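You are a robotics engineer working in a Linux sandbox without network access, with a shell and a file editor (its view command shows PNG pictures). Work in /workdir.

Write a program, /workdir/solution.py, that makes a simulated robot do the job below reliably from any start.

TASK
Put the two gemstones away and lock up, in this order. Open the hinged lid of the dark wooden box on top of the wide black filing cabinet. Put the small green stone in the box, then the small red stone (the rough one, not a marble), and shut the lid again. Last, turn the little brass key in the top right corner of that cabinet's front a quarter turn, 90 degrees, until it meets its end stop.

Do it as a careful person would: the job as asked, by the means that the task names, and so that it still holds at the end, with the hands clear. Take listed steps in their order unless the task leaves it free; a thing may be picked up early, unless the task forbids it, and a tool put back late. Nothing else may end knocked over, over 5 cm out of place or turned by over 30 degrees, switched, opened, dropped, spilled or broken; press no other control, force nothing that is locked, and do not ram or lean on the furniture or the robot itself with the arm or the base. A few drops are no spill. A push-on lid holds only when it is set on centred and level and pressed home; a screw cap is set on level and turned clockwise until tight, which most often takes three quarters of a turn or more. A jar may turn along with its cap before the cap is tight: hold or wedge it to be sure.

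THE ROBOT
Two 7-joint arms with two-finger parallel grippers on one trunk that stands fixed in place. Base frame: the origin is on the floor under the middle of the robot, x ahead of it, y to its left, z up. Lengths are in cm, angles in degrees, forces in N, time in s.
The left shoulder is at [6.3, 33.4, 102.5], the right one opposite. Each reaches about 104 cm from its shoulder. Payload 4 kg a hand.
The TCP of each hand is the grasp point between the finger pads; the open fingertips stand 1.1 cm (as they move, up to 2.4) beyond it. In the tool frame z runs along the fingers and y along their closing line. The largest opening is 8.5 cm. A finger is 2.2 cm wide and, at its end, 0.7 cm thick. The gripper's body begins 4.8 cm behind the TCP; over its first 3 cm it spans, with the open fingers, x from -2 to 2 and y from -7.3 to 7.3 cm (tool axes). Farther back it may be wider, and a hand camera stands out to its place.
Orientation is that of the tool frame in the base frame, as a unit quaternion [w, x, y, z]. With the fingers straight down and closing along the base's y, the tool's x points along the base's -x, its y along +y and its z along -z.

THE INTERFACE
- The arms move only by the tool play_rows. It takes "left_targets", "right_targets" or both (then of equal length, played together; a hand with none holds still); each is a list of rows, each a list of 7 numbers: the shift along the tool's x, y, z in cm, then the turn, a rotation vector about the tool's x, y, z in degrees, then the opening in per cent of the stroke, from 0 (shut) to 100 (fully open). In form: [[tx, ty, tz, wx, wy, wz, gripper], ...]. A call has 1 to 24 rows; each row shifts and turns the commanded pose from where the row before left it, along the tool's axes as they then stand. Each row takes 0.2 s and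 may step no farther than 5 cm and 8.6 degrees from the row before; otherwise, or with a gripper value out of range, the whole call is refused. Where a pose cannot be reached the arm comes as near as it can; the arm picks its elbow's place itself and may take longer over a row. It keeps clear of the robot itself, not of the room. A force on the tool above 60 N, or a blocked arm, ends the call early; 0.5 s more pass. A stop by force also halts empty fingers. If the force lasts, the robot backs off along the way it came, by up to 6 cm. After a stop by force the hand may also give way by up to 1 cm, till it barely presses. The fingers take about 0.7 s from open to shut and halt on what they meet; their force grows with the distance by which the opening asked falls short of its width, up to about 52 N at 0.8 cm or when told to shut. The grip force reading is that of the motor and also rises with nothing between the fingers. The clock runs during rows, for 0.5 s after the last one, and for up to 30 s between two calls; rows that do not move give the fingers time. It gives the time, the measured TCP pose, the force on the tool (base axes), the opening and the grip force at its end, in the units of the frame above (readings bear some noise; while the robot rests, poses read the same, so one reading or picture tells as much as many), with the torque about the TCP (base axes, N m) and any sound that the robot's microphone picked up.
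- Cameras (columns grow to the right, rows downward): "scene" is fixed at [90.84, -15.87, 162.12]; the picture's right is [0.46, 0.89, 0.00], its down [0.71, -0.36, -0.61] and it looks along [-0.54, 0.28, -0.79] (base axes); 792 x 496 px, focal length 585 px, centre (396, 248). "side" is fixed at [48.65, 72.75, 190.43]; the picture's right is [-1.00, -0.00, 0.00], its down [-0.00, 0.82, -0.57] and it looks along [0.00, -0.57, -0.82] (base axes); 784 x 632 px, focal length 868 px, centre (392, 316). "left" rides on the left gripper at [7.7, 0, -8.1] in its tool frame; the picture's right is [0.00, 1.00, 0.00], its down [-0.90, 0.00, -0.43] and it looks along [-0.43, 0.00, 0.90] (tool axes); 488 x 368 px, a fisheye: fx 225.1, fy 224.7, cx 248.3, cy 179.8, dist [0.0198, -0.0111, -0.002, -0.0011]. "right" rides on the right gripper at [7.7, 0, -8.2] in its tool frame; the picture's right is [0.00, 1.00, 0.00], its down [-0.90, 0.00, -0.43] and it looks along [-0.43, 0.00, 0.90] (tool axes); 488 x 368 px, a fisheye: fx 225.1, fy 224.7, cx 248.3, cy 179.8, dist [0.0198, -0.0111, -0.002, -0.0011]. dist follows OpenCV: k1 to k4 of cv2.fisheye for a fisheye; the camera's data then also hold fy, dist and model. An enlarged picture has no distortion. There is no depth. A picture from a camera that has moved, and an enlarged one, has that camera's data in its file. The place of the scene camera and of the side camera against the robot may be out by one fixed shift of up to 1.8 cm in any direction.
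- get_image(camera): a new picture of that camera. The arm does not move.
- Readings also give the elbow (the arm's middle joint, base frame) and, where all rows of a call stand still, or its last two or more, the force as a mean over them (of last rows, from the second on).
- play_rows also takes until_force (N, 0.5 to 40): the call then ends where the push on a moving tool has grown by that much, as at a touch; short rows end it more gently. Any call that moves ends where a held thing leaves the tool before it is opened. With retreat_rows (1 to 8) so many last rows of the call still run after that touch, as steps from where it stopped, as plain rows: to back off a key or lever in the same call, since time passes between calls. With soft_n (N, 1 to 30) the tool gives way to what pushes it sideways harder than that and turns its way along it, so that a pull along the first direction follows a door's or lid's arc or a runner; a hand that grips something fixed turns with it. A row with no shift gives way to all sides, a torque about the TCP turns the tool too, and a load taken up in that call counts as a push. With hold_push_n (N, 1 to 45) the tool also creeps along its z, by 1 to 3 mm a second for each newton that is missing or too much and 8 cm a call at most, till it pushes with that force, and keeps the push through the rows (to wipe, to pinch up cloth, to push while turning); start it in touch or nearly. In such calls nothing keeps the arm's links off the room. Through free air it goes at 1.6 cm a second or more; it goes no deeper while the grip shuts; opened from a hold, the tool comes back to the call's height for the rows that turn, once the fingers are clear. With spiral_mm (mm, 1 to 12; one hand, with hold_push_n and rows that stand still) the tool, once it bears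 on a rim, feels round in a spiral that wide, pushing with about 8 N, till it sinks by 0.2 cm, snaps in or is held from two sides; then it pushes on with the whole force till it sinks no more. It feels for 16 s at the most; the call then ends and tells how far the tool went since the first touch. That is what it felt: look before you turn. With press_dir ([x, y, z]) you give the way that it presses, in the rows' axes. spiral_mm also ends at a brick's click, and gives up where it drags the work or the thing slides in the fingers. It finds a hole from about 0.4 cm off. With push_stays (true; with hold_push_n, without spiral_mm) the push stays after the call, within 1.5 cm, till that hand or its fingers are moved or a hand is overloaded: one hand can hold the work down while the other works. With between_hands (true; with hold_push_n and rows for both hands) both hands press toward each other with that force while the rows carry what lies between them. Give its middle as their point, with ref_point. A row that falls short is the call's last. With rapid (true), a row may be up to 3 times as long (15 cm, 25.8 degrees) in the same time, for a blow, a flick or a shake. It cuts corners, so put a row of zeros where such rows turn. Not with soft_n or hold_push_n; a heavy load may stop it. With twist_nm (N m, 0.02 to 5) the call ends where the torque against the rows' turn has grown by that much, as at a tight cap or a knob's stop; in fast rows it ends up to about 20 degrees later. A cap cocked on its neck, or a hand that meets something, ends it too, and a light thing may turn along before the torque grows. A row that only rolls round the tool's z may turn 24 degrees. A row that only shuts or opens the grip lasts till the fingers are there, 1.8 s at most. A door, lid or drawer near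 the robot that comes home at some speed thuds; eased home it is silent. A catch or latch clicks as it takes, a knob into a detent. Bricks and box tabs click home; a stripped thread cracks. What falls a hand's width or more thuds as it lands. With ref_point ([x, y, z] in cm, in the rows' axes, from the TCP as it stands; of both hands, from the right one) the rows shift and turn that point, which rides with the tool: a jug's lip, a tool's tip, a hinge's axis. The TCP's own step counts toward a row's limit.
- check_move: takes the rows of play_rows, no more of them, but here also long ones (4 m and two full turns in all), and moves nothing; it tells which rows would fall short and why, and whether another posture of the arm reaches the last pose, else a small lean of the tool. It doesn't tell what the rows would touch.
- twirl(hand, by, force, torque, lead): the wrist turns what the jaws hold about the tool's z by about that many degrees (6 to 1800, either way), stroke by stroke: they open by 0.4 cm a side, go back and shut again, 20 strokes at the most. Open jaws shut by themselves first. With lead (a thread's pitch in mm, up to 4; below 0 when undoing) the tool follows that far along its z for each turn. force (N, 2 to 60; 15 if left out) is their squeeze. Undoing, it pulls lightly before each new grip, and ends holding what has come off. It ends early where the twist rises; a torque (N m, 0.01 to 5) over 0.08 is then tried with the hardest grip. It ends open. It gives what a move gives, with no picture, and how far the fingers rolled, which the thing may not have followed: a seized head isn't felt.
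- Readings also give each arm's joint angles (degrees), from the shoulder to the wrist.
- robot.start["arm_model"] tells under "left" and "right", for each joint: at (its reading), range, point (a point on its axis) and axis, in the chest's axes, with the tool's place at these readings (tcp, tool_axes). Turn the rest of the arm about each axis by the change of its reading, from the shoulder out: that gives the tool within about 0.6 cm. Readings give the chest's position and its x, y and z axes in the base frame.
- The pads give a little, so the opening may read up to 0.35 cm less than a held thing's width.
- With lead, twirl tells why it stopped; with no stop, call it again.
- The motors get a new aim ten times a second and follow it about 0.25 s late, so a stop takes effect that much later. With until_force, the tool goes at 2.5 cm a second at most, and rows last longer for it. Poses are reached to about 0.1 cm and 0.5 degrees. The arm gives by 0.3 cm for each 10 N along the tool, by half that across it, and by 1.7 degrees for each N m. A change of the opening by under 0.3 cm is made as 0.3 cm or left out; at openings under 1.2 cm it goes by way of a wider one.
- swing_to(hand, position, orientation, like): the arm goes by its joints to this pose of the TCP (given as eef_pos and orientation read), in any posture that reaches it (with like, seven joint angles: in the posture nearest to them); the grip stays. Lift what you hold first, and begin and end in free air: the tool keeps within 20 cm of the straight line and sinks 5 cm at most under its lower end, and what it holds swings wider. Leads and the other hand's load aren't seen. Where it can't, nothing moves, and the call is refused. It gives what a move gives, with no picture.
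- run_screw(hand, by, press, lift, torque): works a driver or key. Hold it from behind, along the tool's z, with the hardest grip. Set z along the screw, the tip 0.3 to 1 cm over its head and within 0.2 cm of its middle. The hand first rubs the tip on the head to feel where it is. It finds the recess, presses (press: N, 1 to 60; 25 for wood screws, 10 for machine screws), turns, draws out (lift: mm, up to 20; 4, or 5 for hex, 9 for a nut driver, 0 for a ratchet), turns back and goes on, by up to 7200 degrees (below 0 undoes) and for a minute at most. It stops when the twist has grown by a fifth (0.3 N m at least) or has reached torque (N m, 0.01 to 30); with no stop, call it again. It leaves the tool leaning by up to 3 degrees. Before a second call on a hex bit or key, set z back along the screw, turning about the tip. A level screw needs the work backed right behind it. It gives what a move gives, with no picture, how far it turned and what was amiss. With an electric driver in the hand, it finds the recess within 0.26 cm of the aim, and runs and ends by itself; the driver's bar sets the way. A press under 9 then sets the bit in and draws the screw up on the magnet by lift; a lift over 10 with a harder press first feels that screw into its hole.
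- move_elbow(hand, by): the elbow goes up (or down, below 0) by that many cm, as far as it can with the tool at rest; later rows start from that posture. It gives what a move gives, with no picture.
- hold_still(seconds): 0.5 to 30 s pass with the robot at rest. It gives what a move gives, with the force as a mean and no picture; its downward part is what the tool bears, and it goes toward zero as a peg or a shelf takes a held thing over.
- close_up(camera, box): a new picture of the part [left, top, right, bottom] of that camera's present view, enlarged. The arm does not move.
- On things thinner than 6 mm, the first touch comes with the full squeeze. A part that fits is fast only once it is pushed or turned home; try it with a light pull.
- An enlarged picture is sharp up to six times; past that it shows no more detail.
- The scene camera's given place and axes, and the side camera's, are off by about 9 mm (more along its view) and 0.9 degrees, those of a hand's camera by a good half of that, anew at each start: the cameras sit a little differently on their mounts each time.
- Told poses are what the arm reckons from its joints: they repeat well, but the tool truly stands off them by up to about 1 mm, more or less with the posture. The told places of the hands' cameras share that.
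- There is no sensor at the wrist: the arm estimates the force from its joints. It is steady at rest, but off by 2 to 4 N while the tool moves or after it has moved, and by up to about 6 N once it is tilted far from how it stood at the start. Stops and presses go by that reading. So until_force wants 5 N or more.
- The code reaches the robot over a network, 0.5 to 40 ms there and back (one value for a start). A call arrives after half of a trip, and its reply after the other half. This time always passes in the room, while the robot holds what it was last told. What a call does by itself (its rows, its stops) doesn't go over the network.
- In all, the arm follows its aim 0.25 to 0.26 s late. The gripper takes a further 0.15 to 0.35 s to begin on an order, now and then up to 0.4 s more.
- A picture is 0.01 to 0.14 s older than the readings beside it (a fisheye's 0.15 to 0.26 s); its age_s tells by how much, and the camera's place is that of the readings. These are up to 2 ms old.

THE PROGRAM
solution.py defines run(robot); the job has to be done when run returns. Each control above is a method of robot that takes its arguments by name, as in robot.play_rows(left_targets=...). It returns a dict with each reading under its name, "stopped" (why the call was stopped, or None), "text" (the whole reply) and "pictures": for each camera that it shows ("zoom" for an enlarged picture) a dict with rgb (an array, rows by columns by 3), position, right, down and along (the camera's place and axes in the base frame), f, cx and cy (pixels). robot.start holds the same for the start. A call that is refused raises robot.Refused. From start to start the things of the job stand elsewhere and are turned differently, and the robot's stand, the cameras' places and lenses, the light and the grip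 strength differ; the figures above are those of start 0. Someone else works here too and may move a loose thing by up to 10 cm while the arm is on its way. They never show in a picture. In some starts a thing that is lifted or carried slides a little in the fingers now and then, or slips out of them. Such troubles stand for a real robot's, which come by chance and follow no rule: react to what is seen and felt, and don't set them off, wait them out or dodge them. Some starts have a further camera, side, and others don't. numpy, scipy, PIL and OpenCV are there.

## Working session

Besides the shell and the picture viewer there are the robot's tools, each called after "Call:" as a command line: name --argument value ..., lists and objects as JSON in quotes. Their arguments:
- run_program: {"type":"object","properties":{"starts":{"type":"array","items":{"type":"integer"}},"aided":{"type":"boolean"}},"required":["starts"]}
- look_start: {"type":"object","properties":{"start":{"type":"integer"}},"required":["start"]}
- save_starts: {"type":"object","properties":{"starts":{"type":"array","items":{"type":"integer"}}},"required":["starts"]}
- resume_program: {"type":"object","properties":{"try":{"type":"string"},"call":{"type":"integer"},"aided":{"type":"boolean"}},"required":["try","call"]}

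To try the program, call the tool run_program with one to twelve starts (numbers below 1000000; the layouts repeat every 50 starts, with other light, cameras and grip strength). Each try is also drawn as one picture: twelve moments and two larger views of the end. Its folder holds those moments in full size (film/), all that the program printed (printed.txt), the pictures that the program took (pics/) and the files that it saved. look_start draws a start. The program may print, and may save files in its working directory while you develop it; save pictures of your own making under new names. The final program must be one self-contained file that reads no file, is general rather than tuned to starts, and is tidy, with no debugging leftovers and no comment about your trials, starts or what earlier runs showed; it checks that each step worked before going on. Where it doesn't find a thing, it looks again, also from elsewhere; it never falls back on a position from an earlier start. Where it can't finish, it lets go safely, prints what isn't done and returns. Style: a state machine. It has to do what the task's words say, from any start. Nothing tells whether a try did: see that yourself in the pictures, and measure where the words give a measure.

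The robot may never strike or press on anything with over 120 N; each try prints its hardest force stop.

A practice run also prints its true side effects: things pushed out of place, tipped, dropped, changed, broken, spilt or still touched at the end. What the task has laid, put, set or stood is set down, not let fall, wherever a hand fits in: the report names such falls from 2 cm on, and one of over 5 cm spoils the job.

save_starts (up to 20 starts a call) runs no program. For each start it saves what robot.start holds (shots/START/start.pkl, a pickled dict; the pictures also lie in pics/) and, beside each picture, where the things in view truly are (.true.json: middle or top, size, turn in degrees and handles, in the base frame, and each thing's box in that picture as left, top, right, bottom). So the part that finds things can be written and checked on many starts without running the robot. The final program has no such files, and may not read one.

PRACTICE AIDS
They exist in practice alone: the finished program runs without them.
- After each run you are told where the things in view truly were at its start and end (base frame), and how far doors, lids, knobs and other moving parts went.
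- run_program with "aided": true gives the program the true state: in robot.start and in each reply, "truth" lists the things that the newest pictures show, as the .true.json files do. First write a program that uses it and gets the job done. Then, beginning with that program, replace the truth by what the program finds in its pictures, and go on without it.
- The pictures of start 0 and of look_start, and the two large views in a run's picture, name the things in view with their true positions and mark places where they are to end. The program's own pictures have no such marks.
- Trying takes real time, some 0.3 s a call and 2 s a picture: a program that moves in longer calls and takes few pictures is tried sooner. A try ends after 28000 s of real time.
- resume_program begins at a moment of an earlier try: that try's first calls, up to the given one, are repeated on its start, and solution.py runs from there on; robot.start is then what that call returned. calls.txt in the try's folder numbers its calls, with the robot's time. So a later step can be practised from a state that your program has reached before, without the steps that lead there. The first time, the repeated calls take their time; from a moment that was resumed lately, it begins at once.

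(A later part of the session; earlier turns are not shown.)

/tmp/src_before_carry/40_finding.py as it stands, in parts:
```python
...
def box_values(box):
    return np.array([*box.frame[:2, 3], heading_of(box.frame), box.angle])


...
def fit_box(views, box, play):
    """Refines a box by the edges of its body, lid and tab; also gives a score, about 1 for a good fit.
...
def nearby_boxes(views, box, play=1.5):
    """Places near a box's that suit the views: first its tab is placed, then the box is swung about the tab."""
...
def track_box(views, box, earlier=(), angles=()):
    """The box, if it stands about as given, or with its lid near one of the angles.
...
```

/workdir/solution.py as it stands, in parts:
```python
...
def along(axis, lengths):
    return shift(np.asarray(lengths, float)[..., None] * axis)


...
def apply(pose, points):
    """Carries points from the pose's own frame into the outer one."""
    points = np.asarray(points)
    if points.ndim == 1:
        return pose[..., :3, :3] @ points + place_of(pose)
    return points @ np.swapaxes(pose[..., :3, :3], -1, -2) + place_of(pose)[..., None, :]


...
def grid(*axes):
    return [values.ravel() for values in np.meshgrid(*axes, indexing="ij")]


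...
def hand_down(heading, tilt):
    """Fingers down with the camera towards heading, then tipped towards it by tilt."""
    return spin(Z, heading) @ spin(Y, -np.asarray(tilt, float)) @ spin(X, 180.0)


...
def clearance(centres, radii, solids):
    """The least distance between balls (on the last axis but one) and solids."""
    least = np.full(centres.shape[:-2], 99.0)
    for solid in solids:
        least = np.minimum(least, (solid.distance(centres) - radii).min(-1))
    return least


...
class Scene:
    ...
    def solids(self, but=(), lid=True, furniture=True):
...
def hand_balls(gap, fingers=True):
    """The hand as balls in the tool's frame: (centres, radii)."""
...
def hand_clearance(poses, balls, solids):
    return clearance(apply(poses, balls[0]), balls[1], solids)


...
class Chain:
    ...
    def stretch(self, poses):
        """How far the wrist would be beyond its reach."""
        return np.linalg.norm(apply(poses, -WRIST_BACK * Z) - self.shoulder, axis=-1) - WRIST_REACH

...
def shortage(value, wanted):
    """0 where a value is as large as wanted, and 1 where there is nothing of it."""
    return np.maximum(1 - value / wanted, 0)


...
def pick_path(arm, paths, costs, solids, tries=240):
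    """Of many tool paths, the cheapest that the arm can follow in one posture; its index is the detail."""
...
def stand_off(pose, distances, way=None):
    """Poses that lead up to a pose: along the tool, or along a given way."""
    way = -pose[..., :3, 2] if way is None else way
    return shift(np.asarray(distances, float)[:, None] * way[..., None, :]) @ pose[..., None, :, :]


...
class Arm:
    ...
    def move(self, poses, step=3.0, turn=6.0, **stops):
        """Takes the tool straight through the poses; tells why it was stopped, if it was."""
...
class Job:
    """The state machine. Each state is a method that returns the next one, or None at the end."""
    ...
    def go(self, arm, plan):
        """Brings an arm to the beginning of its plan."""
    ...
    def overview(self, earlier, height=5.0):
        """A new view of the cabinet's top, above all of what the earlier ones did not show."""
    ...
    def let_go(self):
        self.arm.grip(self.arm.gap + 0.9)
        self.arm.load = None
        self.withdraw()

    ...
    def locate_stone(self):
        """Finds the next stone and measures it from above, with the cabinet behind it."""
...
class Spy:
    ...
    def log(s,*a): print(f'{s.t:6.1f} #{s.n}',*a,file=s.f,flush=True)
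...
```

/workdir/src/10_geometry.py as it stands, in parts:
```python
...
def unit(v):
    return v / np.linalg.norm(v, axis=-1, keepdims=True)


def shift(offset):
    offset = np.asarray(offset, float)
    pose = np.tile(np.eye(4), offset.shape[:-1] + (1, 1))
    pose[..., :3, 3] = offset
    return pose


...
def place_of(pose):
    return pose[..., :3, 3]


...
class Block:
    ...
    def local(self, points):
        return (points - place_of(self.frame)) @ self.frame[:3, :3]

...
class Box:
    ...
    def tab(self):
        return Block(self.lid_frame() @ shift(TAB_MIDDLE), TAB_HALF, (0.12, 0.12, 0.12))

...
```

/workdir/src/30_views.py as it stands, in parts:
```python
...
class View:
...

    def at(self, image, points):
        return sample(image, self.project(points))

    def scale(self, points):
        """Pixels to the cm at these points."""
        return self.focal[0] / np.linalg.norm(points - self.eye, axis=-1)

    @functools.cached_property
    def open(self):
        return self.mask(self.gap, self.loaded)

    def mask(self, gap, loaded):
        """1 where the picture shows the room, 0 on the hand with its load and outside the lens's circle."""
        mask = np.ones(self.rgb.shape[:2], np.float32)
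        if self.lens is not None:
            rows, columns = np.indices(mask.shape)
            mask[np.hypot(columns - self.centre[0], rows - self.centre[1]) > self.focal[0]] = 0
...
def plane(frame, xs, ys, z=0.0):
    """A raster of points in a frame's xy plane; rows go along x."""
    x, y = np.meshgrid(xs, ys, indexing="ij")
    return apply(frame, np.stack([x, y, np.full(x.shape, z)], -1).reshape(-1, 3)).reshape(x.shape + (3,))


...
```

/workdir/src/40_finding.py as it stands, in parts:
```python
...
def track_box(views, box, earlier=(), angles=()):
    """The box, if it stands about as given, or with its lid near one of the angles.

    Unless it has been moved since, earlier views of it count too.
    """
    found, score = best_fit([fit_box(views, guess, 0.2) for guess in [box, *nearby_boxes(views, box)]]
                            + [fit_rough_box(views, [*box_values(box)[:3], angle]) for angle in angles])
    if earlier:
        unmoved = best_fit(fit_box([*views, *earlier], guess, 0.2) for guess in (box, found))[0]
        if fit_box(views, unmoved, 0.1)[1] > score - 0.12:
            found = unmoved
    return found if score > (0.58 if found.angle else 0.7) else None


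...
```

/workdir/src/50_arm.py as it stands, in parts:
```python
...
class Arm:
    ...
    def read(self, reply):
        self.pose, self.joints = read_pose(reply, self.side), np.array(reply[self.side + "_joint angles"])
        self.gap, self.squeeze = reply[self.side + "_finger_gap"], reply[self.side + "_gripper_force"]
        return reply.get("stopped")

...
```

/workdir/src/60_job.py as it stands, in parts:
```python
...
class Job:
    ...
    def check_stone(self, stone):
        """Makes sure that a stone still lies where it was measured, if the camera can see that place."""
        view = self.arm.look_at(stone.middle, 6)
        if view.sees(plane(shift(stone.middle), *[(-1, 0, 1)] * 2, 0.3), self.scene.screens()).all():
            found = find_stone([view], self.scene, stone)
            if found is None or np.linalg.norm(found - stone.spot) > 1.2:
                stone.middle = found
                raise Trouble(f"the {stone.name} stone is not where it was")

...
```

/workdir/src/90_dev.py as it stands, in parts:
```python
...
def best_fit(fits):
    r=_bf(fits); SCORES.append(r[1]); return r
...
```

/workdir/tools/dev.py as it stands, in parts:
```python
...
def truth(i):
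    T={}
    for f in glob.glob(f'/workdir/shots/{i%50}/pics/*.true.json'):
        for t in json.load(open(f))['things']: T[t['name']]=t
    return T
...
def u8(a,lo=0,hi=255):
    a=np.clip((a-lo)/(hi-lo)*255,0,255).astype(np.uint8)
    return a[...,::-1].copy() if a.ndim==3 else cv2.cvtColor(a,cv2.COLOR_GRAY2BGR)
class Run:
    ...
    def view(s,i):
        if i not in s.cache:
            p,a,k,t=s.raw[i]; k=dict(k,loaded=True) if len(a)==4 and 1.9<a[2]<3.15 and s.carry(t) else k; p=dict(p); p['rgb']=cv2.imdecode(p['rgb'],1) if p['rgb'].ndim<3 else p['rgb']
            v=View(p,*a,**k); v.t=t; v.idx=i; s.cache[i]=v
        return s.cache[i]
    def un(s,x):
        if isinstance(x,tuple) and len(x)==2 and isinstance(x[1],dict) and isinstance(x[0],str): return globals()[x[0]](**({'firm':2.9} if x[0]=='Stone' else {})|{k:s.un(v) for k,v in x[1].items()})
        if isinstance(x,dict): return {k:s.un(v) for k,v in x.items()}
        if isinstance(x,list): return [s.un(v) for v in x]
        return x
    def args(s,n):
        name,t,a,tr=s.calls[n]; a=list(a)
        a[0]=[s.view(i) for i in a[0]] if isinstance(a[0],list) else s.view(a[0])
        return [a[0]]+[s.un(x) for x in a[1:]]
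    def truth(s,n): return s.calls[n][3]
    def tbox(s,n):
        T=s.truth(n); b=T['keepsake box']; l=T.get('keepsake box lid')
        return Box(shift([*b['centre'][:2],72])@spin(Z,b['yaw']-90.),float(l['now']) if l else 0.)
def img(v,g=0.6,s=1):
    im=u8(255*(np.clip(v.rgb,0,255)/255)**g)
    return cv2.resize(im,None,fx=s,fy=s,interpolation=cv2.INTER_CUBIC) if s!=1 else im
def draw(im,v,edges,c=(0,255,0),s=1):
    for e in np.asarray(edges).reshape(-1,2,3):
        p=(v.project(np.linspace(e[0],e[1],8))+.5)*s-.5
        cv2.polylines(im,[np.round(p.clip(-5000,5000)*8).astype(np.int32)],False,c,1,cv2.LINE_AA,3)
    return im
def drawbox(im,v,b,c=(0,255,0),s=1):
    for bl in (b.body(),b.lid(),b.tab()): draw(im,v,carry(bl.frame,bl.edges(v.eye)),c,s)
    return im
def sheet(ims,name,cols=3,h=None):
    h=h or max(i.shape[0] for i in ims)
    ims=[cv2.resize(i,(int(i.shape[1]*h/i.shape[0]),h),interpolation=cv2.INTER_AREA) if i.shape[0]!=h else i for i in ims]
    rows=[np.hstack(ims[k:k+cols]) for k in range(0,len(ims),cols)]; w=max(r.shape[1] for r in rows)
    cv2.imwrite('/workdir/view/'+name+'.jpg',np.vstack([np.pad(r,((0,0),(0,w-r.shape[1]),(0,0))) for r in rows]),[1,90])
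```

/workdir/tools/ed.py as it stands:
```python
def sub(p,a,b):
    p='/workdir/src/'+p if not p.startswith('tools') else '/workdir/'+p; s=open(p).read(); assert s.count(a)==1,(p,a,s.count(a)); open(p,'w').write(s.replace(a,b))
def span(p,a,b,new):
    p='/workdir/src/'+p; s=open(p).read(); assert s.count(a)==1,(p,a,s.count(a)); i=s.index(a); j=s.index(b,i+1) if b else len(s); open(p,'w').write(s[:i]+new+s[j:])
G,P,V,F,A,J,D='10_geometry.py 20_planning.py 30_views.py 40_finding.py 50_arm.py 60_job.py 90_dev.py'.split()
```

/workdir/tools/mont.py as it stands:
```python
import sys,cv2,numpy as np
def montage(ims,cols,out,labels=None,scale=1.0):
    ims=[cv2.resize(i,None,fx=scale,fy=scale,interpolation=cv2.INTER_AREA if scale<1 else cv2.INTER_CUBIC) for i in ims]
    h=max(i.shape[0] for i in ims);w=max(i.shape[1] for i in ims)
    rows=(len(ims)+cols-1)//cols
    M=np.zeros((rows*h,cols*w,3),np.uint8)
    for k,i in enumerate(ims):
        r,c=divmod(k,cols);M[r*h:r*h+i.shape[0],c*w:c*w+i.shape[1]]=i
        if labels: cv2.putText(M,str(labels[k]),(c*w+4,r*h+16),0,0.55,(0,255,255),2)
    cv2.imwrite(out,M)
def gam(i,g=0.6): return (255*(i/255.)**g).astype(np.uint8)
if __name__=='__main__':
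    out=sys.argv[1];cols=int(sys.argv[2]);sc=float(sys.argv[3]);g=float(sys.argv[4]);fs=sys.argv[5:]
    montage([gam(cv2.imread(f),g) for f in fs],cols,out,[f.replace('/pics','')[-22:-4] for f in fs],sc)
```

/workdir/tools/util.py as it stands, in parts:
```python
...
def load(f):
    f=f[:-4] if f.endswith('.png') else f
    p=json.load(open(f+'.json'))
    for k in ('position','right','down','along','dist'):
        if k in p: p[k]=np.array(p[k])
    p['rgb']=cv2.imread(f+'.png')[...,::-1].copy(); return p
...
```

```bash
cd /workdir; python3 tools/lids.py $(ls runs | grep -E "^01[67]_") | cut -c1-170
```

```text
17 r c3.9 Pinch180 lean=0 -29 24 bite=0.22 0.8 97 | 0.0 -> 98.1 moved [0.1, 0.1, 0.0] tab -0.05 -0. 0. 
17 r c4.1 Pinch0 lean=10 24 -22 bite=0.22 0.8 0 | 98.1 -> 0.0 moved [-0.1, 0.1, 0.3] tab 0. 0.06 0.03  thud
20 r c1.3 Pinch180 lean=10 -12 12 bite=0.55 0.8 97 | 0.0 -> 97.2 moved [-0.1, -0.1, -1.1] tab 0.05 -0.04 0. 
20 r c1.2 Pinch180 lean=10 12 0 bite=0.55 0.8 0 | 97.3 -> 0.0 moved [-0.3, 0.1, 0.0] tab 0.02 0.05 -0.13 
21 r c1.4 Pinch0 lean=0 -12 56 bite=0.4 0.4 97 | 0.0 -> 97.0 moved [-0.3, 0.0, -1.1] tab -0.03 0.05 0. 
21 r c1.5 Pinch180 lean=0 40 -12 bite=0.4 0.55 0 | 97.0 -> 0.0 moved [0.0, -0.1, -0.2] tab 0. -0.05 -0. 
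22 r c1.3 Pinch0 lean=0 -12 72 bite=0.4 0.4 97 | 0.0 -> 97.3 moved [-0.2, -0.1, 0.0] tab -0.01 -0.04 0. 
22 r c1.4 Pinch0 lean=0 88 -12 bite=0.4 0.4 0 | 97.3 -> 0.0 moved [-0.1, 0.0, 0.4] tab 0.01 -0.02 0.05 
24 r c1.3 Pinch0 lean=0 -12 56 bite=0.4 0.4 97 | 0.0 -> 96.8 moved [-0.1, 0.1, 0.0] tab 0.07 0.15 0. 
24 r c1.3 Pinch180 lean=-10 12 -12 bite=0.55 0.8 0 | 96.9 -> 0.0 moved [1.0, 1.4, 5.9] tab -0.14 -0.04 -0.32  thud
27 r c2.6 Fork90 yaw=-30 97 | 0.0 -> 96.5 moved [0.0, 0.0, 0.0] tab -0.02 0.03 0. 
27 r c3.7 Fork90 yaw=-68 0 | 96.5 -> 0.0 moved [0.0, 0.0, 0.0] tab -0.03 0.13 -0.  thud
29 r c2.1 Fork-90 yaw=15 97 | 0.0 -> 95.2 moved [0.0, 0.0, 0.0] tab 0.1 0.02 0. 
29 r c1.8 Pinch0 lean=0 124 72 bite=0.8 0.3 0 | 95.2 -> 0.0 moved [0.1, -0.1, 0.9] tab 0.02 -0.07 -0.05 
30 r c3.3 Pinch180 lean=0 12 133 bite=0.55 0.3 97 | 0.0 -> 97.3 moved [0.1, 0.0, 0.0] tab 0.01 -0.06 0. 
30 r c3.2 Pinch180 lean=0 133 24 bite=0.55 0.3 0 | 97.3 -> 0.0 moved [-0.1, -0.1, 0.2] tab -0.02 -0.06 0.06 
31 r c1.9 Pinch0 lean=0 72 124 bite=0.8 0.3 97 | 0.0 -> 96.5 moved [0.2, 0.1, 0.6] tab 0.02 0.04 0. 
31 r c2.2 Pinch180 lean=0 124 24 bite=0.55 0.3 0 | 96.6 -> 0.0 moved [-0.2, 0.1, 0.3] tab -0.01 -0.11 0.09 
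33 r c1.2 Pinch0 lean=10 0 12 bite=0.55 0.8 97 | 0.0 -> 97.1 moved [0.1, -0.1, -0.7] tab -0.02 0.02 0. 
33 r c1.4 Pinch0 lean=0 56 0 bite=0.4 0.4 0 | 97.2 -> 0.0 moved [0.1, 0.0, 0.5] tab -0.01 0.04 -0. 
34 r c1.2 Pinch0 lean=0 -12 56 bite=0.4 0.4 97 | 0.0 -> 97.1 moved [-0.1, -0.2, 0.0] tab 0.21 -0.05 0. 
34 r c1.6 Pinch180 lean=10 12 -12 bite=0.55 0.8 0 | 97.1 -> 0.0 moved [0.3, 0.0, -0.4] tab -0.04 -0.05 -0.2  thud
36 r c3.6 Fork90 yaw=-68 97 | 0.0 -> 95.5 moved [0.0, 0.0, 0.0] tab -0.01 0.23 0. 
36 r c4.1 Fork-90 yaw=-76 0 | 95.5 -> 0.0 moved [0.0, 0.0, 0.0] tab 0.01 0.11 0.01 
37 r c2.4 Pinch180 lean=-10 -12 24 bite=0.4 0.8 97 | 0.0 -> 97.8 moved [0.0, 0.2, 0.9] tab -0.05 -0.11 0. 
37 r c2.6 Pinch180 lean=0 24 -22 bite=0.22 0.8 0 | 97.8 -> 0.0 moved [-0.2, -0.2, 0.0] tab 0.04 -0.03 0.17 
38 r c2.5 Fork-90 yaw=30 97 | 0.0 -> 96.5 moved [0.0, 0.0, 0.0] tab -0.09 -0.17 0. 
38 r c2.5 Fork-90 yaw=30 0 | 96.6 -> 0.0 moved [0.0, 0.0, 0.0] tab -0.01 -0.11 0.07  thud
39 r c3.8 Pinch0 lean=0 88 141 bite=0.8 0.22 97 | 0.0 -> 96.0 moved [0.0, 0.2, 0.1] tab -0.09 0.07 0. 
39 r c3.0 Fork-90 yaw=-76 0 | 93.6 -> 0.0 moved [0.0, 0.0, 0.0] tab -0.01 0.1 -0.09  thud
56 r c1.6 Pinch180 lean=10 -12 12 bite=0.55 0.8 97 | 0.0 -> 96.8 moved [-0.3, 0.1, -0.7] tab 0.08 0.05 0. 
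56 r c0.9 Pinch180 lean=0 12 -12 bite=0.55 0.8 0 | 96.8 -> 0.0 moved [0.1, 0.1, 0.0] tab -0. 0.04 -0.18 
```

```bash
cd /workdir; cat > /tmp/a.py <<'EOF'
exec(open('/workdir/tools/dev.py').read())
R=Run('017_start34'); ims=[]
for n in (30,31,37):
    a=R.args(n); v=a[0][0]; im=img(v); st=a[2]
    draw(im,v,[[st.middle-X,st.middle+X],[st.middle-Y,st.middle+Y]]); 
    im[v.open<0.5]//=2
    ims.append(im)
R=Run('016_start24')
for n in (29,30):
    a=R.args(n); b=track_box(*a); 
    for v in a[0][(2 if n==30 else 0):]:
        im=img(v); drawbox(im,v,b,(0,0,255)); drawbox(im,v,R.tbox(n)); ims.append(im)
sheet(ims,'a',3,488)
EOF
python3 /tmp/a.py
```

```text
Traceback (most recent call last):
  File "/tmp/a.py", line 10, in <module>
    a=R.args(n); b=track_box(*a);
                   ~~~~~~~~~^^^^
  File "/workdir/src/40_finding.py", line 209, in track_box
    unmoved = best_fit(fit_box([*views, *earlier], guess, 0.2) for guess in (box, found))[0]
              ~~~~~~~~^^^^^^^^^^^^^^^^^^^^^^^^^^^^^^^^^^^^^^^^^^^^^^^^^^^^^^^^^^^^^^^^^^^
  File "/workdir/src/40_finding.py", line 198, in best_fit
    return max(fits, key=lambda fit: fit[1])
  File "/workdir/src/40_finding.py", line 209, in <genexpr>
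    unmoved = best_fit(fit_box([*views, *earlier], guess, 0.2) for guess in (box, found))[0]
                       ~~~~~~~^^^^^^^^^^^^^^^^^^^^^^^^^^^^^^^^
  File "/workdir/src/40_finding.py", line 154, in fit_box
    slips = [0.002 * np.linalg.norm(view.eye - tab) * (X + Y) + 0.1 * Z for view in views]
                                    ^^^^^^^^
AttributeError: 'int' object has no attribute 'eye'
```

View /workdir/view/a.jpg

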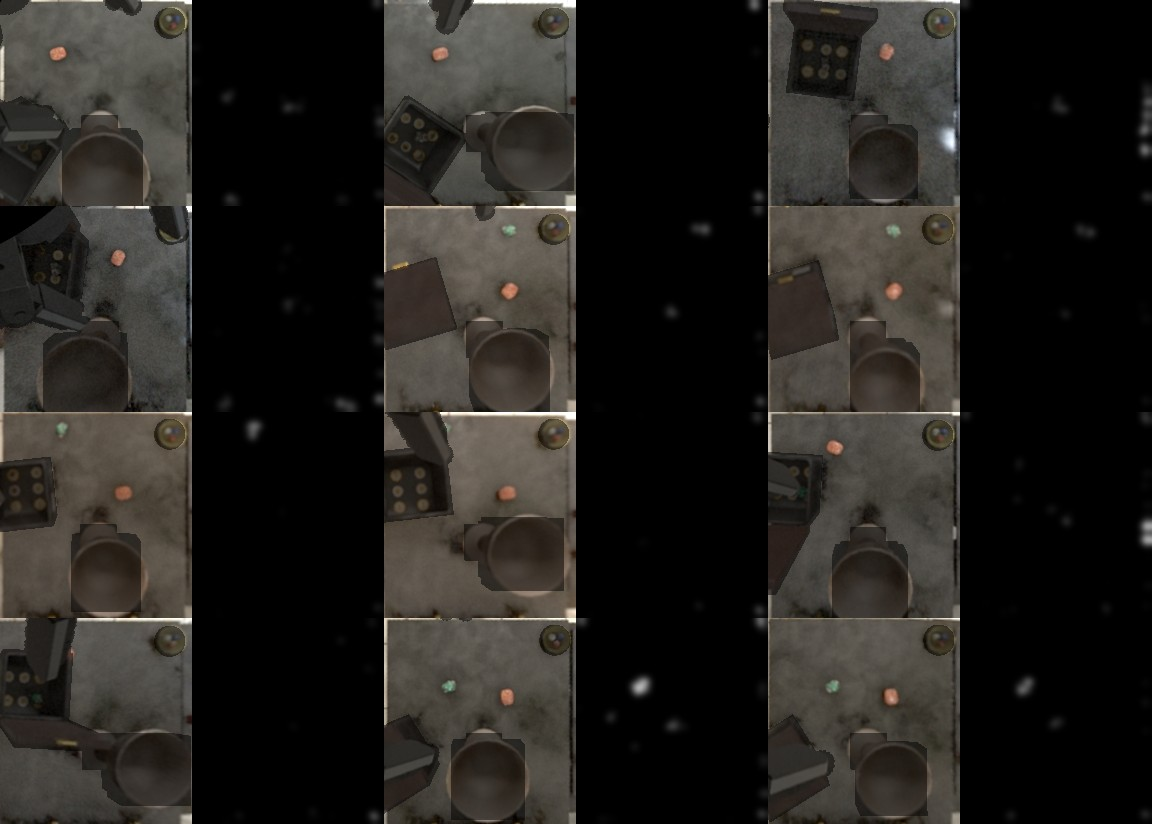

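```bash
cd /workdir; python3 - <<'EOF'
exec(open('/workdir/tools/ed.py').read())
sub('tools/dev.py',"        return [a[0]]+[s.un(x) for x in a[1:]]","        if name=='track_box' and len(a)>2: a[2]=[s.view(i) for i in a[2]]\n        return [a[0]]+[s.un(x) for x in a[1:]]")
EOF
sed -i "s/sheet(ims,'a'/sheet(ims,'a34'/" /tmp/a.py; python3 /tmp/a.py
```

```text
(no output)
```

View /workdir/view/a34.jpg

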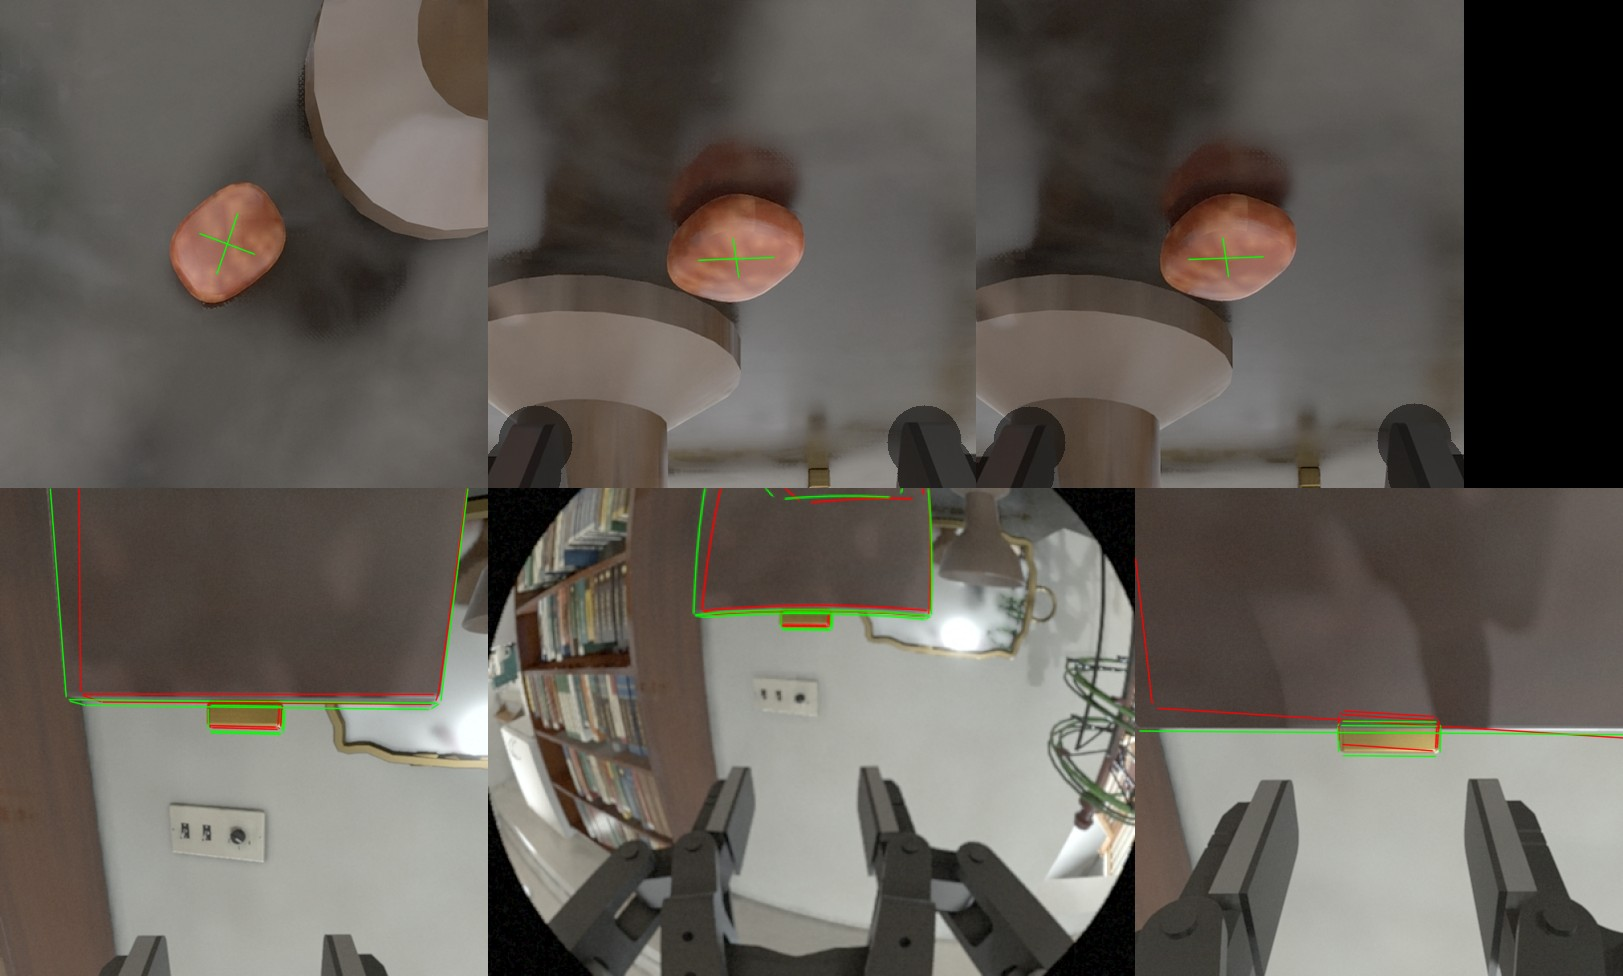

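```bash
cd /workdir; python3 - <<'EOF'
exec(open('/workdir/tools/ed.py').read())
sub(J,"if found is None or np.linalg.norm(found - stone.spot) > 1.2:","if found is None or np.linalg.norm(np.cross(found - stone.spot, unit(found - view.eye))) > 1.1:")
EOF
cat > /tmp/t.py <<'EOF'
exec(open('/workdir/tools/dev.py').read())
def err(b,t):
    d=box_values(b)-box_values(t); d[2]=(d[2]+180)%360-180
    return [np.hypot(*d[:2]),abs(d[2]),abs(d[3])]
def one(d):
    R=Run(d); out=[]; rng=np.random.default_rng(1)
    for n,c in enumerate(R.calls):
        if c[0]!='track_box' or not c[2][2]: continue
        views,box,earlier,angles=R.args(n)
        try: t=R.tbox(n)
        except KeyError: continue
        row=[]
        for mv in (0,rng.choice([1.0,2.0])):
            way=mv*unit(rng.standard_normal(3)*[1,1,0])
            for v in views: v.pose=shift(way)@v.pose; v.tool=shift(way)@v.tool
            tt=Box(shift(way)@t.frame,t.angle)
            found,score=best_fit([fit_box(views,g,0.2) for g in [box,*nearby_boxes(views,box)]])
            un=best_fit(fit_box([*views,*earlier],g,0.2) for g in (box,found))[0]
            row+=[mv,score,fit_box(views,un,0.1)[1],*err(found,tt),*err(un,tt)]
            for v in views: v.pose=shift(-way)@v.pose; v.tool=shift(-way)@v.tool
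        out.append([int(d.split('start')[1]),n,t.angle,len(views)]+row)
    return out
import multiprocessing as mp
ds=[d for d in sorted(os.listdir('/workdir/runs')) if d[:3] in('016','017')]
A=np.array(sum(mp.Pool(2).map(one,ds),[])); np.save('/tmp/t.npy',A)
EOF
export OMP_NUM_THREADS=1 OPENBLAS_NUM_THREADS=1; time python3 /tmp/t.py; python3 -c "
import numpy as np; np.set_printoptions(precision=2,suppress=True,linewidth=200)
A=np.load('/tmp/t.npy'); print(len(A))
d=A[:,5]-A[:,6]; o=np.argsort(-d)[:10]; print(A[o][:,:13])
for mv in (1,2):
  B=A[A[:,13]==mv]; d=B[:,14]-B[:,15]; print(mv,len(B),'diff pct',np.percentile(d,[5,25,50,75]),'un score',np.percentile(B[:,15],[25,50,75,95]),'un err',np.percentile(B[:,19],[25,50,75]),'found err',np.percentile(B[:,16],[25,50,75,90]))
  for th in (.12,.2,.25): print('  th',th,'mean err',np.where(d<th,B[:,19],B[:,16]).mean())
"
```

```text
96
[[24.   29.   96.9   2.    0.    0.85  0.6   1.82  9.18  4.05  0.29  0.55  1.89]
 [34.   17.   97.1   2.    0.    0.87  0.71  0.26  0.32  2.07  0.25  0.2   0.74]
 [20.   29.   97.3   2.    0.    0.91  0.82  0.51  4.1   1.14  0.24  0.15  0.53]
 [36.   13.   -0.    3.    0.    0.97  0.88  0.14  0.46  0.    0.18  0.48  0.  ]
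 [38.   33.   96.5   2.    0.    0.87  0.79  0.11  0.06  2.25  0.19  0.15  0.17]
 [29.   25.   95.2   2.    0.    0.77  0.7   0.09  0.13  2.8   0.16  0.43  0.54]
 [21.   25.   97.    2.    0.    0.8   0.75  0.08  0.28  1.65  0.29  0.68  0.87]
 [24.   30.   96.9   3.    0.    0.81  0.76  1.89  9.55  4.05  1.48  7.49  2.37]
 [24.   17.   96.8   2.    0.    0.67  0.62  0.21  0.76  3.64  0.05  0.3   0.58]
 [39.    9.   -0.    3.    0.    0.83  0.79  0.2   0.34  0.    0.11  0.11  0.  ]]
1 48 diff pct [-0.02 -0.    0.12  0.28] un score [0.51 0.71 0.92 1.11] un err [0.2  0.84 1.03] found err [0.1  0.18 0.27 0.53]
  th 0.12 mean err 0.33921093468739105
  th 0.2 mean err 0.3923172491716624
  th 0.25 mean err 0.4652052140205179
2 48 diff pct [-0.08 -0.    0.12  0.27] un score [0.39 0.52 0.92 1.08] un err [0.13 1.86 2.1 ] found err [0.08 0.18 0.7  1.23]
  th 0.12 mean err 0.5453528571382855
  th 0.2 mean err 0.7518005940970239
  th 0.25 mean err 0.8313360158705647
real	3m49.831s
user	7m23.405s
sys	0m1.068s
```

```bash
cd /workdir; python3 - <<'EOF'
exec(open('/workdir/tools/ed.py').read())
sub(F,"""        if fit_box(views, unmoved, 0.1)[1] > score - 0.12:
""","""        tabs_apart = np.linalg.norm(place_of(found.tab().frame - unmoved.tab().frame))
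        if tabs_apart < 0.5 or fit_box(views, unmoved, 0.1)[1] > score - 0.12:
""")
EOF
cat > /tmp/t2.py <<'EOF'
exec(open('/workdir/tools/dev.py').read())
R=Run('016_start24'); b=None
for n in (29,30):
    a=R.args(n)
    if b: a[1]=b
    b=track_box(*a); t=R.tbox(n); print(box_values(b)-box_values(t), t.tab().local(place_of(b.tab().frame)))
EOF
python3 /tmp/t2.py; cat tools/evalrock.py | head -40; ls runs | grep -E "^01[1-4]_" | tr '\n' ' '
```

```text
[1.2  1.36 9.18 4.05] [-0.2 -0.1 -0.1]
[1.01 1.09 7.49 2.37] [-0.14 -0.05 -0.32]
exec(open('/workdir/tools/dev.py').read())
LO,HI=eval(os.environ.get("R","0,1"))
def one(d):
    R=Run(d); out=[]
    for n,c in enumerate(R.calls):
        if c[0]!='find_stowed' or c[2][2][1]['name']!='green': continue
        vs,b,st=R.args(n); tr=np.array(R.truth(n)['malachite stone']['centre'])
        inner=np.arange(-6.2,6.21,0.1); pts=plane(b.frame,inner,inner,BOX_FLOOR+1.3); far=np.linalg.norm((pts-tr)[...,:2],axis=-1)>3
        S=[blur(rock_share(st,v.at(v.tones,pts),v.sees(pts,b.walls()+[b.lid()]),.1).astype(np.float32),9) for v in vs]
        C=[blur(colour_share(st,v.at(v.tones,pts),v.sees(pts,b.walls()+[b.lid()]),.1).astype(np.float32),9) for v in vs]
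        s=f'{max(x[far].max() for x in S):.3f}'
        if (~far).any(): s+=f'[{S[0][~far].max():.3f} {S[1][~far].max():.3f} c{max(x[~far].max() for x in C):.3f}]'
        out.append(s)
    return d+' '+' '.join(out[:7])
import multiprocessing as mp
for l in mp.Pool(2).imap(one,sys.argv[1:]): print(l)
011_start10 011_start11 011_start12 011_start13 011_start15 011_start2 011_start6 011_start9 012_start18 012_start19 012_start23 012_start25 012_start26 012_start28 012_start3 012_start5 013_start14 013_start32 013_start35 013_start52 013_start53 013_start55 013_start68 013_start76 014_start0 014_start1 014_start14 014_start4 014_start52 014_start53 014_start6 014_start7 
```

```bash
cd /workdir; python3 - <<'EOF'
exec(open('/workdir/tools/ed.py').read())
sub(V,'''    @functools.cached_property
    def open(self):''','''    def across(self, point, other):
        """How far apart two points lie across the line of sight."""
        return np.linalg.norm(np.cross(other - point, unit(point - self.eye)))

    @functools.cached_property
    def open(self):''')
sub(J,"np.linalg.norm(np.cross(found - stone.spot, unit(found - view.eye))) > 1.1:","view.across(found, stone.spot) > 1.1:")
sub(F,"np.linalg.norm(place_of(found.tab().frame - unmoved.tab().frame))","views[-1].across(*(place_of(each.tab().frame) for each in (found, unmoved)))")
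EOF
cat >> /tmp/t2.py <<'EOF'
views,box,earlier,_=R.args(29); t=R.tbox(29)
print('prior',box_values(box)-box_values(t))
for g in (box,t):
    f,s=fit_box([*views,*earlier],g,0.2); print(box_values(f)-box_values(t),s,t.tab().local(place_of(f.tab().frame)))
    f,s=fit_box(views,g,0.2); print('  new only',box_values(f)-box_values(t),s,t.tab().local(place_of(f.tab().frame)))
EOF
python3 /tmp/t2.py
```

```text
[0.12 0.26 0.55 1.89] [-0.03  0.19  0.39]
[ 0.33 -0.13  0.27  0.6 ] [-0.05 -0.12 -0.19]
prior [0.12 0.33 0.53 0.79]
[0.12 0.26 0.55 1.89] 0.6969583 [-0.03  0.19  0.39]
  new only [1.88 0.04 3.25 3.08] 0.69387347 [-0.27 -0.26 -1.08]
[ 0.09 -0.11  0.22 -0.51] 0.7375945 [-0.01 -0.13 -0.23]
  new only [1.25 0.24 3.3  2.84] 0.6998713 [-0.18 -0.15 -0.49]
```

```bash
cd /workdir; cat tools/build.sh; cat > tools/exp_flip.py <<'EOF'

# ---- experiment: turn the green stone over and look at it
_fs,_ms=find_stone,measure_stone
def _t(): return SPY.truth['malachite stone']
def find_stone(views,scene,stone):
    r=_fs(views,scene,stone)
    if r is None and stone.name=='green' and stone.handled and (len(views)>2 or views[0].lens is None):
        SPY.log('MISS find'); return np.array([*_t()['centre'][:2],72.92])
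    return r
def measure_stone(view,scene,stone):
    r=_ms(view,scene,stone)
    if r is None and stone.handled:
        SPY.log('MISS measure'); return np.array([*_t()['centre'][:2],72.92]),_t()['yaw']
    return r
def decide(self): return self.locate_stone
def stow_stone(self):
    arm,scene,stone=self.arm,self.scene,self.arm.load
    self.drops=getattr(self,'drops',0)+1
    x,y,h,t=grid(np.arange(9,28,3.),np.arange(9,36,3.),np.arange(0,360,30.),np.arange(-80,81,10.))
    poses=shift(apply(scene.cabinet,np.stack([x,y,0*x+4.5],-1)))@hand_down(h,t)
    up=(poses@arm.held)[:,2,2]
    free=clearance(place_of(poses)[:,None],0.,scene.solids(furniture=False))
    c=6*up+8*shortage(free,9)+np.random.default_rng(self.drops).random(len(x))*1.5
    c[arm.chain.stretch(poses)>-1]=99; b=np.argsort(c)[:2500]
    paths=stand_off(poses[b],[4,0],Z); room=hand_clearance(paths,hand_balls(6.),scene.solids()).min(1)
    plan=pick_path(arm,paths,np.where(room>1,c[b],np.inf),scene.solids())
    self.go(arm,plan); arm.move(plan.poses); SPY.log('up',up[b][plan.detail])
    self.way_out=[along(Z,3)@plan.poses[0]]; self.let_go()
    views=[]
    for k in range(3): views.append(self.overview(views,height=1.0))
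    stone.middle=find_stone(views,scene,stone); SPY.log('TRUTH',_t())
    if self.drops==4: self.locate_stone(); return None
    return self.locate_stone
Job.decide=decide; Job.stow_stone=stow_stone
EOF
tools/build.sh; cat tools/exp_flip.py >> solution.py; python3 -c "import solution"
```

```text
#!/bin/bash
cd /workdir
if [ "$1" = final ]; then cat src/[1-8]*.py > solution.py; else cat src/*.py > solution.py; fi
python3 -m py_compile solution.py && wc -l solution.py
2182 solution.py
```

Call:
run_program --starts '[72,87,127,139]' --aided true

```text
start 72: the program ran to its end; ended at 338 s after 203 calls; force stops 0; side effects: none; picture: runs/018_start72/film.png
truly, at the start (base frame, cm): keepsake box lid middle [68.1, -6.6, 82.8], turned to -0.0 degrees (shut 0.0, open 100.0); malachite stone middle [58.4, 17.8, 72.9], turned -131.0 degrees; keepsake box middle [68.1, -6.6, 77.0], turned 122.0 degrees; jasper stone middle [83.2, -4.4, 72.9], turned -56.0 degrees; filing cabinet key middle [53.9, -13.5, 70.1], turned to -0.0 degrees (shut 0.0, open 90.0)
truly, at the end (base frame, cm): keepsake box lid middle [68.1, -6.6, 82.8], turned to -0.0 degrees (shut 0.0, open 100.0); malachite stone middle [68.1, 10.4, 72.9], turned 117.0 degrees; keepsake box middle [68.1, -6.6, 77.0], turned 122.0 degrees; jasper stone middle [83.2, -4.4, 72.9], turned -56.0 degrees; filing cabinet key middle [53.9, -13.5, 70.1], turned to -0.0 degrees (shut 0.0, open 90.0)
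truly, parts that move: keepsake box lid turns from 0 (shut) to 100 (open) degrees: -0 at the start, -0 to -0 on the way, -0 at the end; filing cabinet key turns from 0 (shut) to 90 (open) degrees: -0 at the start, -0 to -0 on the way, -0 at the end; wide filing cabinet upper drawer slides from 0 (shut) to 496 (open) mm: 0 at the start, 0 to 0 on the way, 0 at the end; narrow filing cabinet top drawer slides from 0 (shut) to 368 (open) mm: 0 at the start, 0 to 0 on the way, 0 at the end
pick_stone: the stone is not in the fingers
Not done: the green stone is not in the box; the red stone is not in the box; the key is not turned

start 87: the program ran to its end; ended at 316 s after 176 calls; force stops 0; side effects: none; picture: runs/018_start87/film.png
truly, at the start (base frame, cm): keepsake box lid middle [74.0, -11.0, 82.8], turned to -0.0 degrees (shut 0.0, open 100.0); malachite stone middle [54.8, 12.3, 72.9], turned -48.0 degrees; keepsake box middle [74.0, -11.0, 77.0], turned 133.0 degrees; jasper stone middle [70.1, 9.2, 72.9], turned 136.0 degrees; filing cabinet key middle [48.9, -13.5, 70.1], turned to -0.0 degrees (shut 0.0, open 90.0); marble middle [55.9, 24.0, 73.2], turned 0.0 degrees; marble middle [55.9, 26.0, 73.2], turned 0.0 degrees; marble middle [57.7, 25.0, 73.2], turned 0.0 degrees; small dish middle [56.5, 25.0, 72.9], turned 0.0 degrees
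truly, at the end (base frame, cm): keepsake box lid middle [74.0, -11.0, 82.8], turned to -0.0 degrees (shut 0.0, open 100.0); malachite stone middle [59.2, 2.4, 72.9], turned 45.0 degrees; keepsake box middle [74.0, -11.0, 77.0], turned 133.0 degrees; jasper stone middle [70.1, 9.2, 72.9], turned 136.0 degrees; filing cabinet key middle [48.9, -13.5, 70.1], turned to -0.0 degrees (shut 0.0, open 90.0)
truly, parts that move: keepsake box lid turns from 0 (shut) to 100 (open) degrees: -0 at the start, -0 to -0 on the way, -0 at the end; filing cabinet key turns from 0 (shut) to 90 (open) degrees: -0 at the start, -0 to -0 on the way, -0 at the end; wide filing cabinet upper drawer slides from 0 (shut) to 496 (open) mm: 0 at the start, 0 to 0 on the way, 0 at the end; narrow filing cabinet top drawer slides from 0 (shut) to 368 (open) mm: 0 at the start, 0 to 0 on the way, 0 at the end
Not done: the green stone is not in the box; the red stone is not in the box; the key is not turned

start 127: the program ran to its end; ended at 361 s after 197 calls; force stops 0; side effects: none; picture: runs/018_start127/film.png
truly, at the start (base frame, cm): keepsake box lid middle [76.3, -5.7, 82.8], turned to -0.0 degrees (shut 0.0, open 100.0); malachite stone middle [66.8, 21.9, 72.9], turned -175.0 degrees; keepsake box middle [76.3, -5.7, 77.0], turned 1.0 degrees; jasper stone middle [61.1, 12.6, 72.9], turned -56.0 degrees; filing cabinet key middle [53.9, -8.5, 70.1], turned to -0.0 degrees (shut 0.0, open 90.0)
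truly, at the end (base frame, cm): keepsake box lid middle [76.3, -5.7, 82.8], turned to -0.0 degrees (shut 0.0, open 100.0); malachite stone middle [71.7, 11.7, 72.9], turned -51.0 degrees; keepsake box middle [76.3, -5.7, 77.0], turned 1.0 degrees; jasper stone middle [61.1, 12.6, 72.9], turned -56.0 degrees; filing cabinet key middle [53.9, -8.5, 70.1], turned to -0.0 degrees (shut 0.0, open 90.0)
truly, parts that move: keepsake box lid turns from 0 (shut) to 100 (open) degrees: -0 at the start, -0 to -0 on the way, -0 at the end; filing cabinet key turns from 0 (shut) to 90 (open) degrees: -0 at the start, -0 to -0 on the way, -0 at the end; wide filing cabinet upper drawer slides from 0 (shut) to 496 (open) mm: 0 at the start, 0 to 0 on the way, 0 at the end; narrow filing cabinet top drawer slides from 0 (shut) to 368 (open) mm: 0 at the start, 0 to 0 on the way, 0 at the end; narrow filing cabinet middle drawer slides from 0 (shut) to 368 (open) mm: 0 at the start, 0 to 0 on the way, 0 at the end
pick_stone: the green stone is not where it was
Not done: the green stone is not in the box; the red stone is not in the box; the key is not turned

start 139: the program ran to its end; ended at 298 s after 170 calls; force stops 0; side effects: none; picture: runs/018_start139/film.png
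truly, at the start (base frame, cm): keepsake box lid middle [79.2, -10.1, 82.8], turned to -0.0 degrees (shut 0.0, open 100.0); malachite stone middle [77.5, 8.6, 72.9], turned -140.0 degrees; keepsake box middle [79.2, -10.1, 77.0], turned -19.0 degrees; jasper stone middle [60.4, -0.5, 72.9], turned -66.0 degrees; filing cabinet key middle [53.9, -13.5, 70.1], turned to -0.0 degrees (shut 0.0, open 90.0)
truly, at the end (base frame, cm): keepsake box lid middle [79.2, -10.1, 82.8], turned to -0.0 degrees (shut 0.0, open 100.0); malachite stone middle [69.7, 11.1, 73.2], turned 22.0 degrees; keepsake box middle [79.2, -10.1, 77.0], turned -19.0 degrees; jasper stone middle [60.4, -0.5, 72.9], turned -66.0 degrees; filing cabinet key middle [53.9, -13.5, 70.1], turned to -0.0 degrees (shut 0.0, open 90.0)
truly, parts that move: keepsake box lid turns from 0 (shut) to 100 (open) degrees: -0 at the start, -0 to -0 on the way, -0 at the end; filing cabinet key turns from 0 (shut) to 90 (open) degrees: -0 at the start, -0 to -0 on the way, -0 at the end; wide filing cabinet upper drawer slides from 0 (shut) to 496 (open) mm: 0 at the start, 0 to 0 on the way, 0 at the end; narrow filing cabinet top drawer slides from 0 (shut) to 368 (open) mm: 0 at the start, 0 to 0 on the way, 0 at the end; narrow filing cabinet middle drawer slides from 0 (shut) to 368 (open) mm: 0 at the start, 0 to 0 on the way, 0 at the end
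Not done: the green stone is not in the box; the red stone is not in the box; the key is not turned
```

```bash
cd /workdir; tools/build.sh; grep -hE "MISS|up |TRUTH|TROUBLE" runs/018_start*/log.txt | cut -c1-170 | head -50; cat > /tmp/a.py <<'EOF'
exec(open('/workdir/tools/dev.py').read())
ims=[]
for d in (72,87,127,139):
    R=Run(f'018_start{d}')
    for n,c in enumerate(R.calls):
        if c[0]=='measure_stone':
            v,sc,st=R.args(n)
            if not st.handled: continue
            tr=np.array(R.truth(n)['malachite stone']['centre'])
            pts=plane(shift(tr),*[np.arange(-5,5,.05)]*2); im=u8(255*(v.at(v.rgb,pts).clip(0,255)/255)**.6)
            cv2.putText(im,f'{d}/{n} z{tr[2]}',(2,14),0,.5,(0,255,255)); ims.append(im)
sheet(ims,'flip',6)
EOF
python3 /tmp/a.py
```

```text
2182 solution.py
  89.8 #50 up 0.3363919666002953
 109.4 #64 TRUTH {'name': 'malachite stone', 'centre': [78.5, 23.7, 72.9], 'size': [3.5, 2.7, 1.9], 'yaw': 64.0, 'tilt': 0, 'foot_top_z': [72.0, 73.9]}
 169.4 #89 up 0.17140074895088517
 185.4 #101 TRUTH {'name': 'malachite stone', 'centre': [74.6, 23.6, 73.2], 'size': [3.5, 2.7, 1.9], 'yaw': -108.0, 'tilt': 72, 'foot_top_z': [71.3, 75.2]}
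 229.9 #122 up 0.33741773375032635
 247.6 #134 TRUTH {'name': 'malachite stone', 'centre': [81.4, 25.6, 72.9], 'size': [3.5, 2.7, 1.9], 'yaw': 97.0, 'tilt': 0, 'foot_top_z': [72.0, 73.9]}
 270.3 #146 MISS find
 270.3 #146 TROUBLE the green stone is not where it was
 332.0 #178 up 0.0006229570594384167
 351.3 #191 TRUTH {'name': 'malachite stone', 'centre': [71.7, 11.7, 72.9], 'size': [3.5, 2.7, 1.9], 'yaw': -51.0, 'tilt': 0, 'foot_top_z': [72.0, 73.9]}
  94.6 #50 up -0.0035281197390928556
 116.8 #64 TRUTH {'name': 'malachite stone', 'centre': [71.2, 18.3, 72.9], 'size': [3.5, 2.7, 1.9], 'yaw': -144.0, 'tilt': 0, 'foot_top_z': [72.0, 73.9]}
 156.0 #83 up -0.0011024601544338778
 176.1 #97 TRUTH {'name': 'malachite stone', 'centre': [68.7, 9.5, 72.9], 'size': [3.5, 2.7, 1.9], 'yaw': 22.0, 'tilt': 0, 'foot_top_z': [72.0, 73.9]}
 213.1 #116 up 0.17157519753053116
 233.5 #130 TRUTH {'name': 'malachite stone', 'centre': [71.9, 8.1, 73.2], 'size': [3.5, 2.7, 1.9], 'yaw': -171.0, 'tilt': 72, 'foot_top_z': [71.3, 75.2]}
 270.5 #150 up 0.1720865813085583
 287.2 #163 TRUTH {'name': 'malachite stone', 'centre': [69.7, 11.1, 73.2], 'size': [3.5, 2.7, 1.9], 'yaw': 22.0, 'tilt': 72, 'foot_top_z': [71.3, 75.2]}
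  85.6 #53 up 0.1728049424072348
 105.0 #66 TRUTH {'name': 'malachite stone', 'centre': [70.1, 14.9, 72.9], 'size': [3.5, 2.7, 1.9], 'yaw': 49.0, 'tilt': 0, 'foot_top_z': [72.0, 73.9]}
 141.1 #85 up 0.0001268639689609966
 160.7 #98 TRUTH {'name': 'malachite stone', 'centre': [71.0, 12.5, 72.9], 'size': [3.5, 2.7, 1.9], 'yaw': 168.0, 'tilt': 0, 'foot_top_z': [72.0, 73.9]}
 186.3 #112 TROUBLE the stone is not in the fingers
 203.7 #127 MISS find
 210.4 #132 MISS measure
 210.4 #132 MISS find
 221.2 #136 MISS find
 225.5 #140 MISS find
 242.6 #148 up 0.16599592262891044
 263.5 #162 TRUTH {'name': 'malachite stone', 'centre': [64.2, 12.7, 72.9], 'size': [3.5, 2.7, 1.9], 'yaw': -29.0, 'tilt': 0, 'foot_top_z': [72.0, 73.9]}
 303.5 #182 up 0.33671833992806255
 322.5 #195 TRUTH {'name': 'malachite stone', 'centre': [68.1, 10.4, 72.9], 'size': [3.5, 2.7, 1.9], 'yaw': 117.0, 'tilt': 0, 'foot_top_z': [72.0, 73.9]}
  90.1 #51 up 0.3491797651517582
 113.9 #66 MISS find
 113.9 #66 TRUTH {'name': 'malachite stone', 'centre': [67.2, 6.1, 72.9], 'size': [3.5, 2.7, 1.9], 'yaw': -113.0, 'tilt': 175, 'foot_top_z': [71.8, 73.9]}
 118.2 #69 MISS measure
 118.2 #69 MISS find
 132.1 #73 MISS find
 136.4 #77 MISS find
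 154.7 #85 up 0.1741571152240287
 180.7 #101 TRUTH {'name': 'malachite stone', 'centre': [65.2, 2.2, 72.9], 'size': [3.5, 2.7, 1.9], 'yaw': -12.0, 'tilt': 0, 'foot_top_z': [72.0, 73.9]}
 220.3 #120 up 0.1719644189913955
 243.4 #135 TRUTH {'name': 'malachite stone', 'centre': [62.8, 6.3, 73.2], 'size': [3.5, 2.7, 1.9], 'yaw': 113.0, 'tilt': 72, 'foot_top_z': [71.3, 75.2]}
 282.6 #155 up 0.34620866989921684
 305.9 #170 MISS find
 305.9 #170 TRUTH {'name': 'malachite stone', 'centre': [59.2, 2.4, 72.9], 'size': [3.5, 2.7, 1.9], 'yaw': 45.0, 'tilt': 146, 'foot_top_z': [71.0, 74.9]}
 309.5 #173 MISS measure
 309.5 #173 MISS find
```

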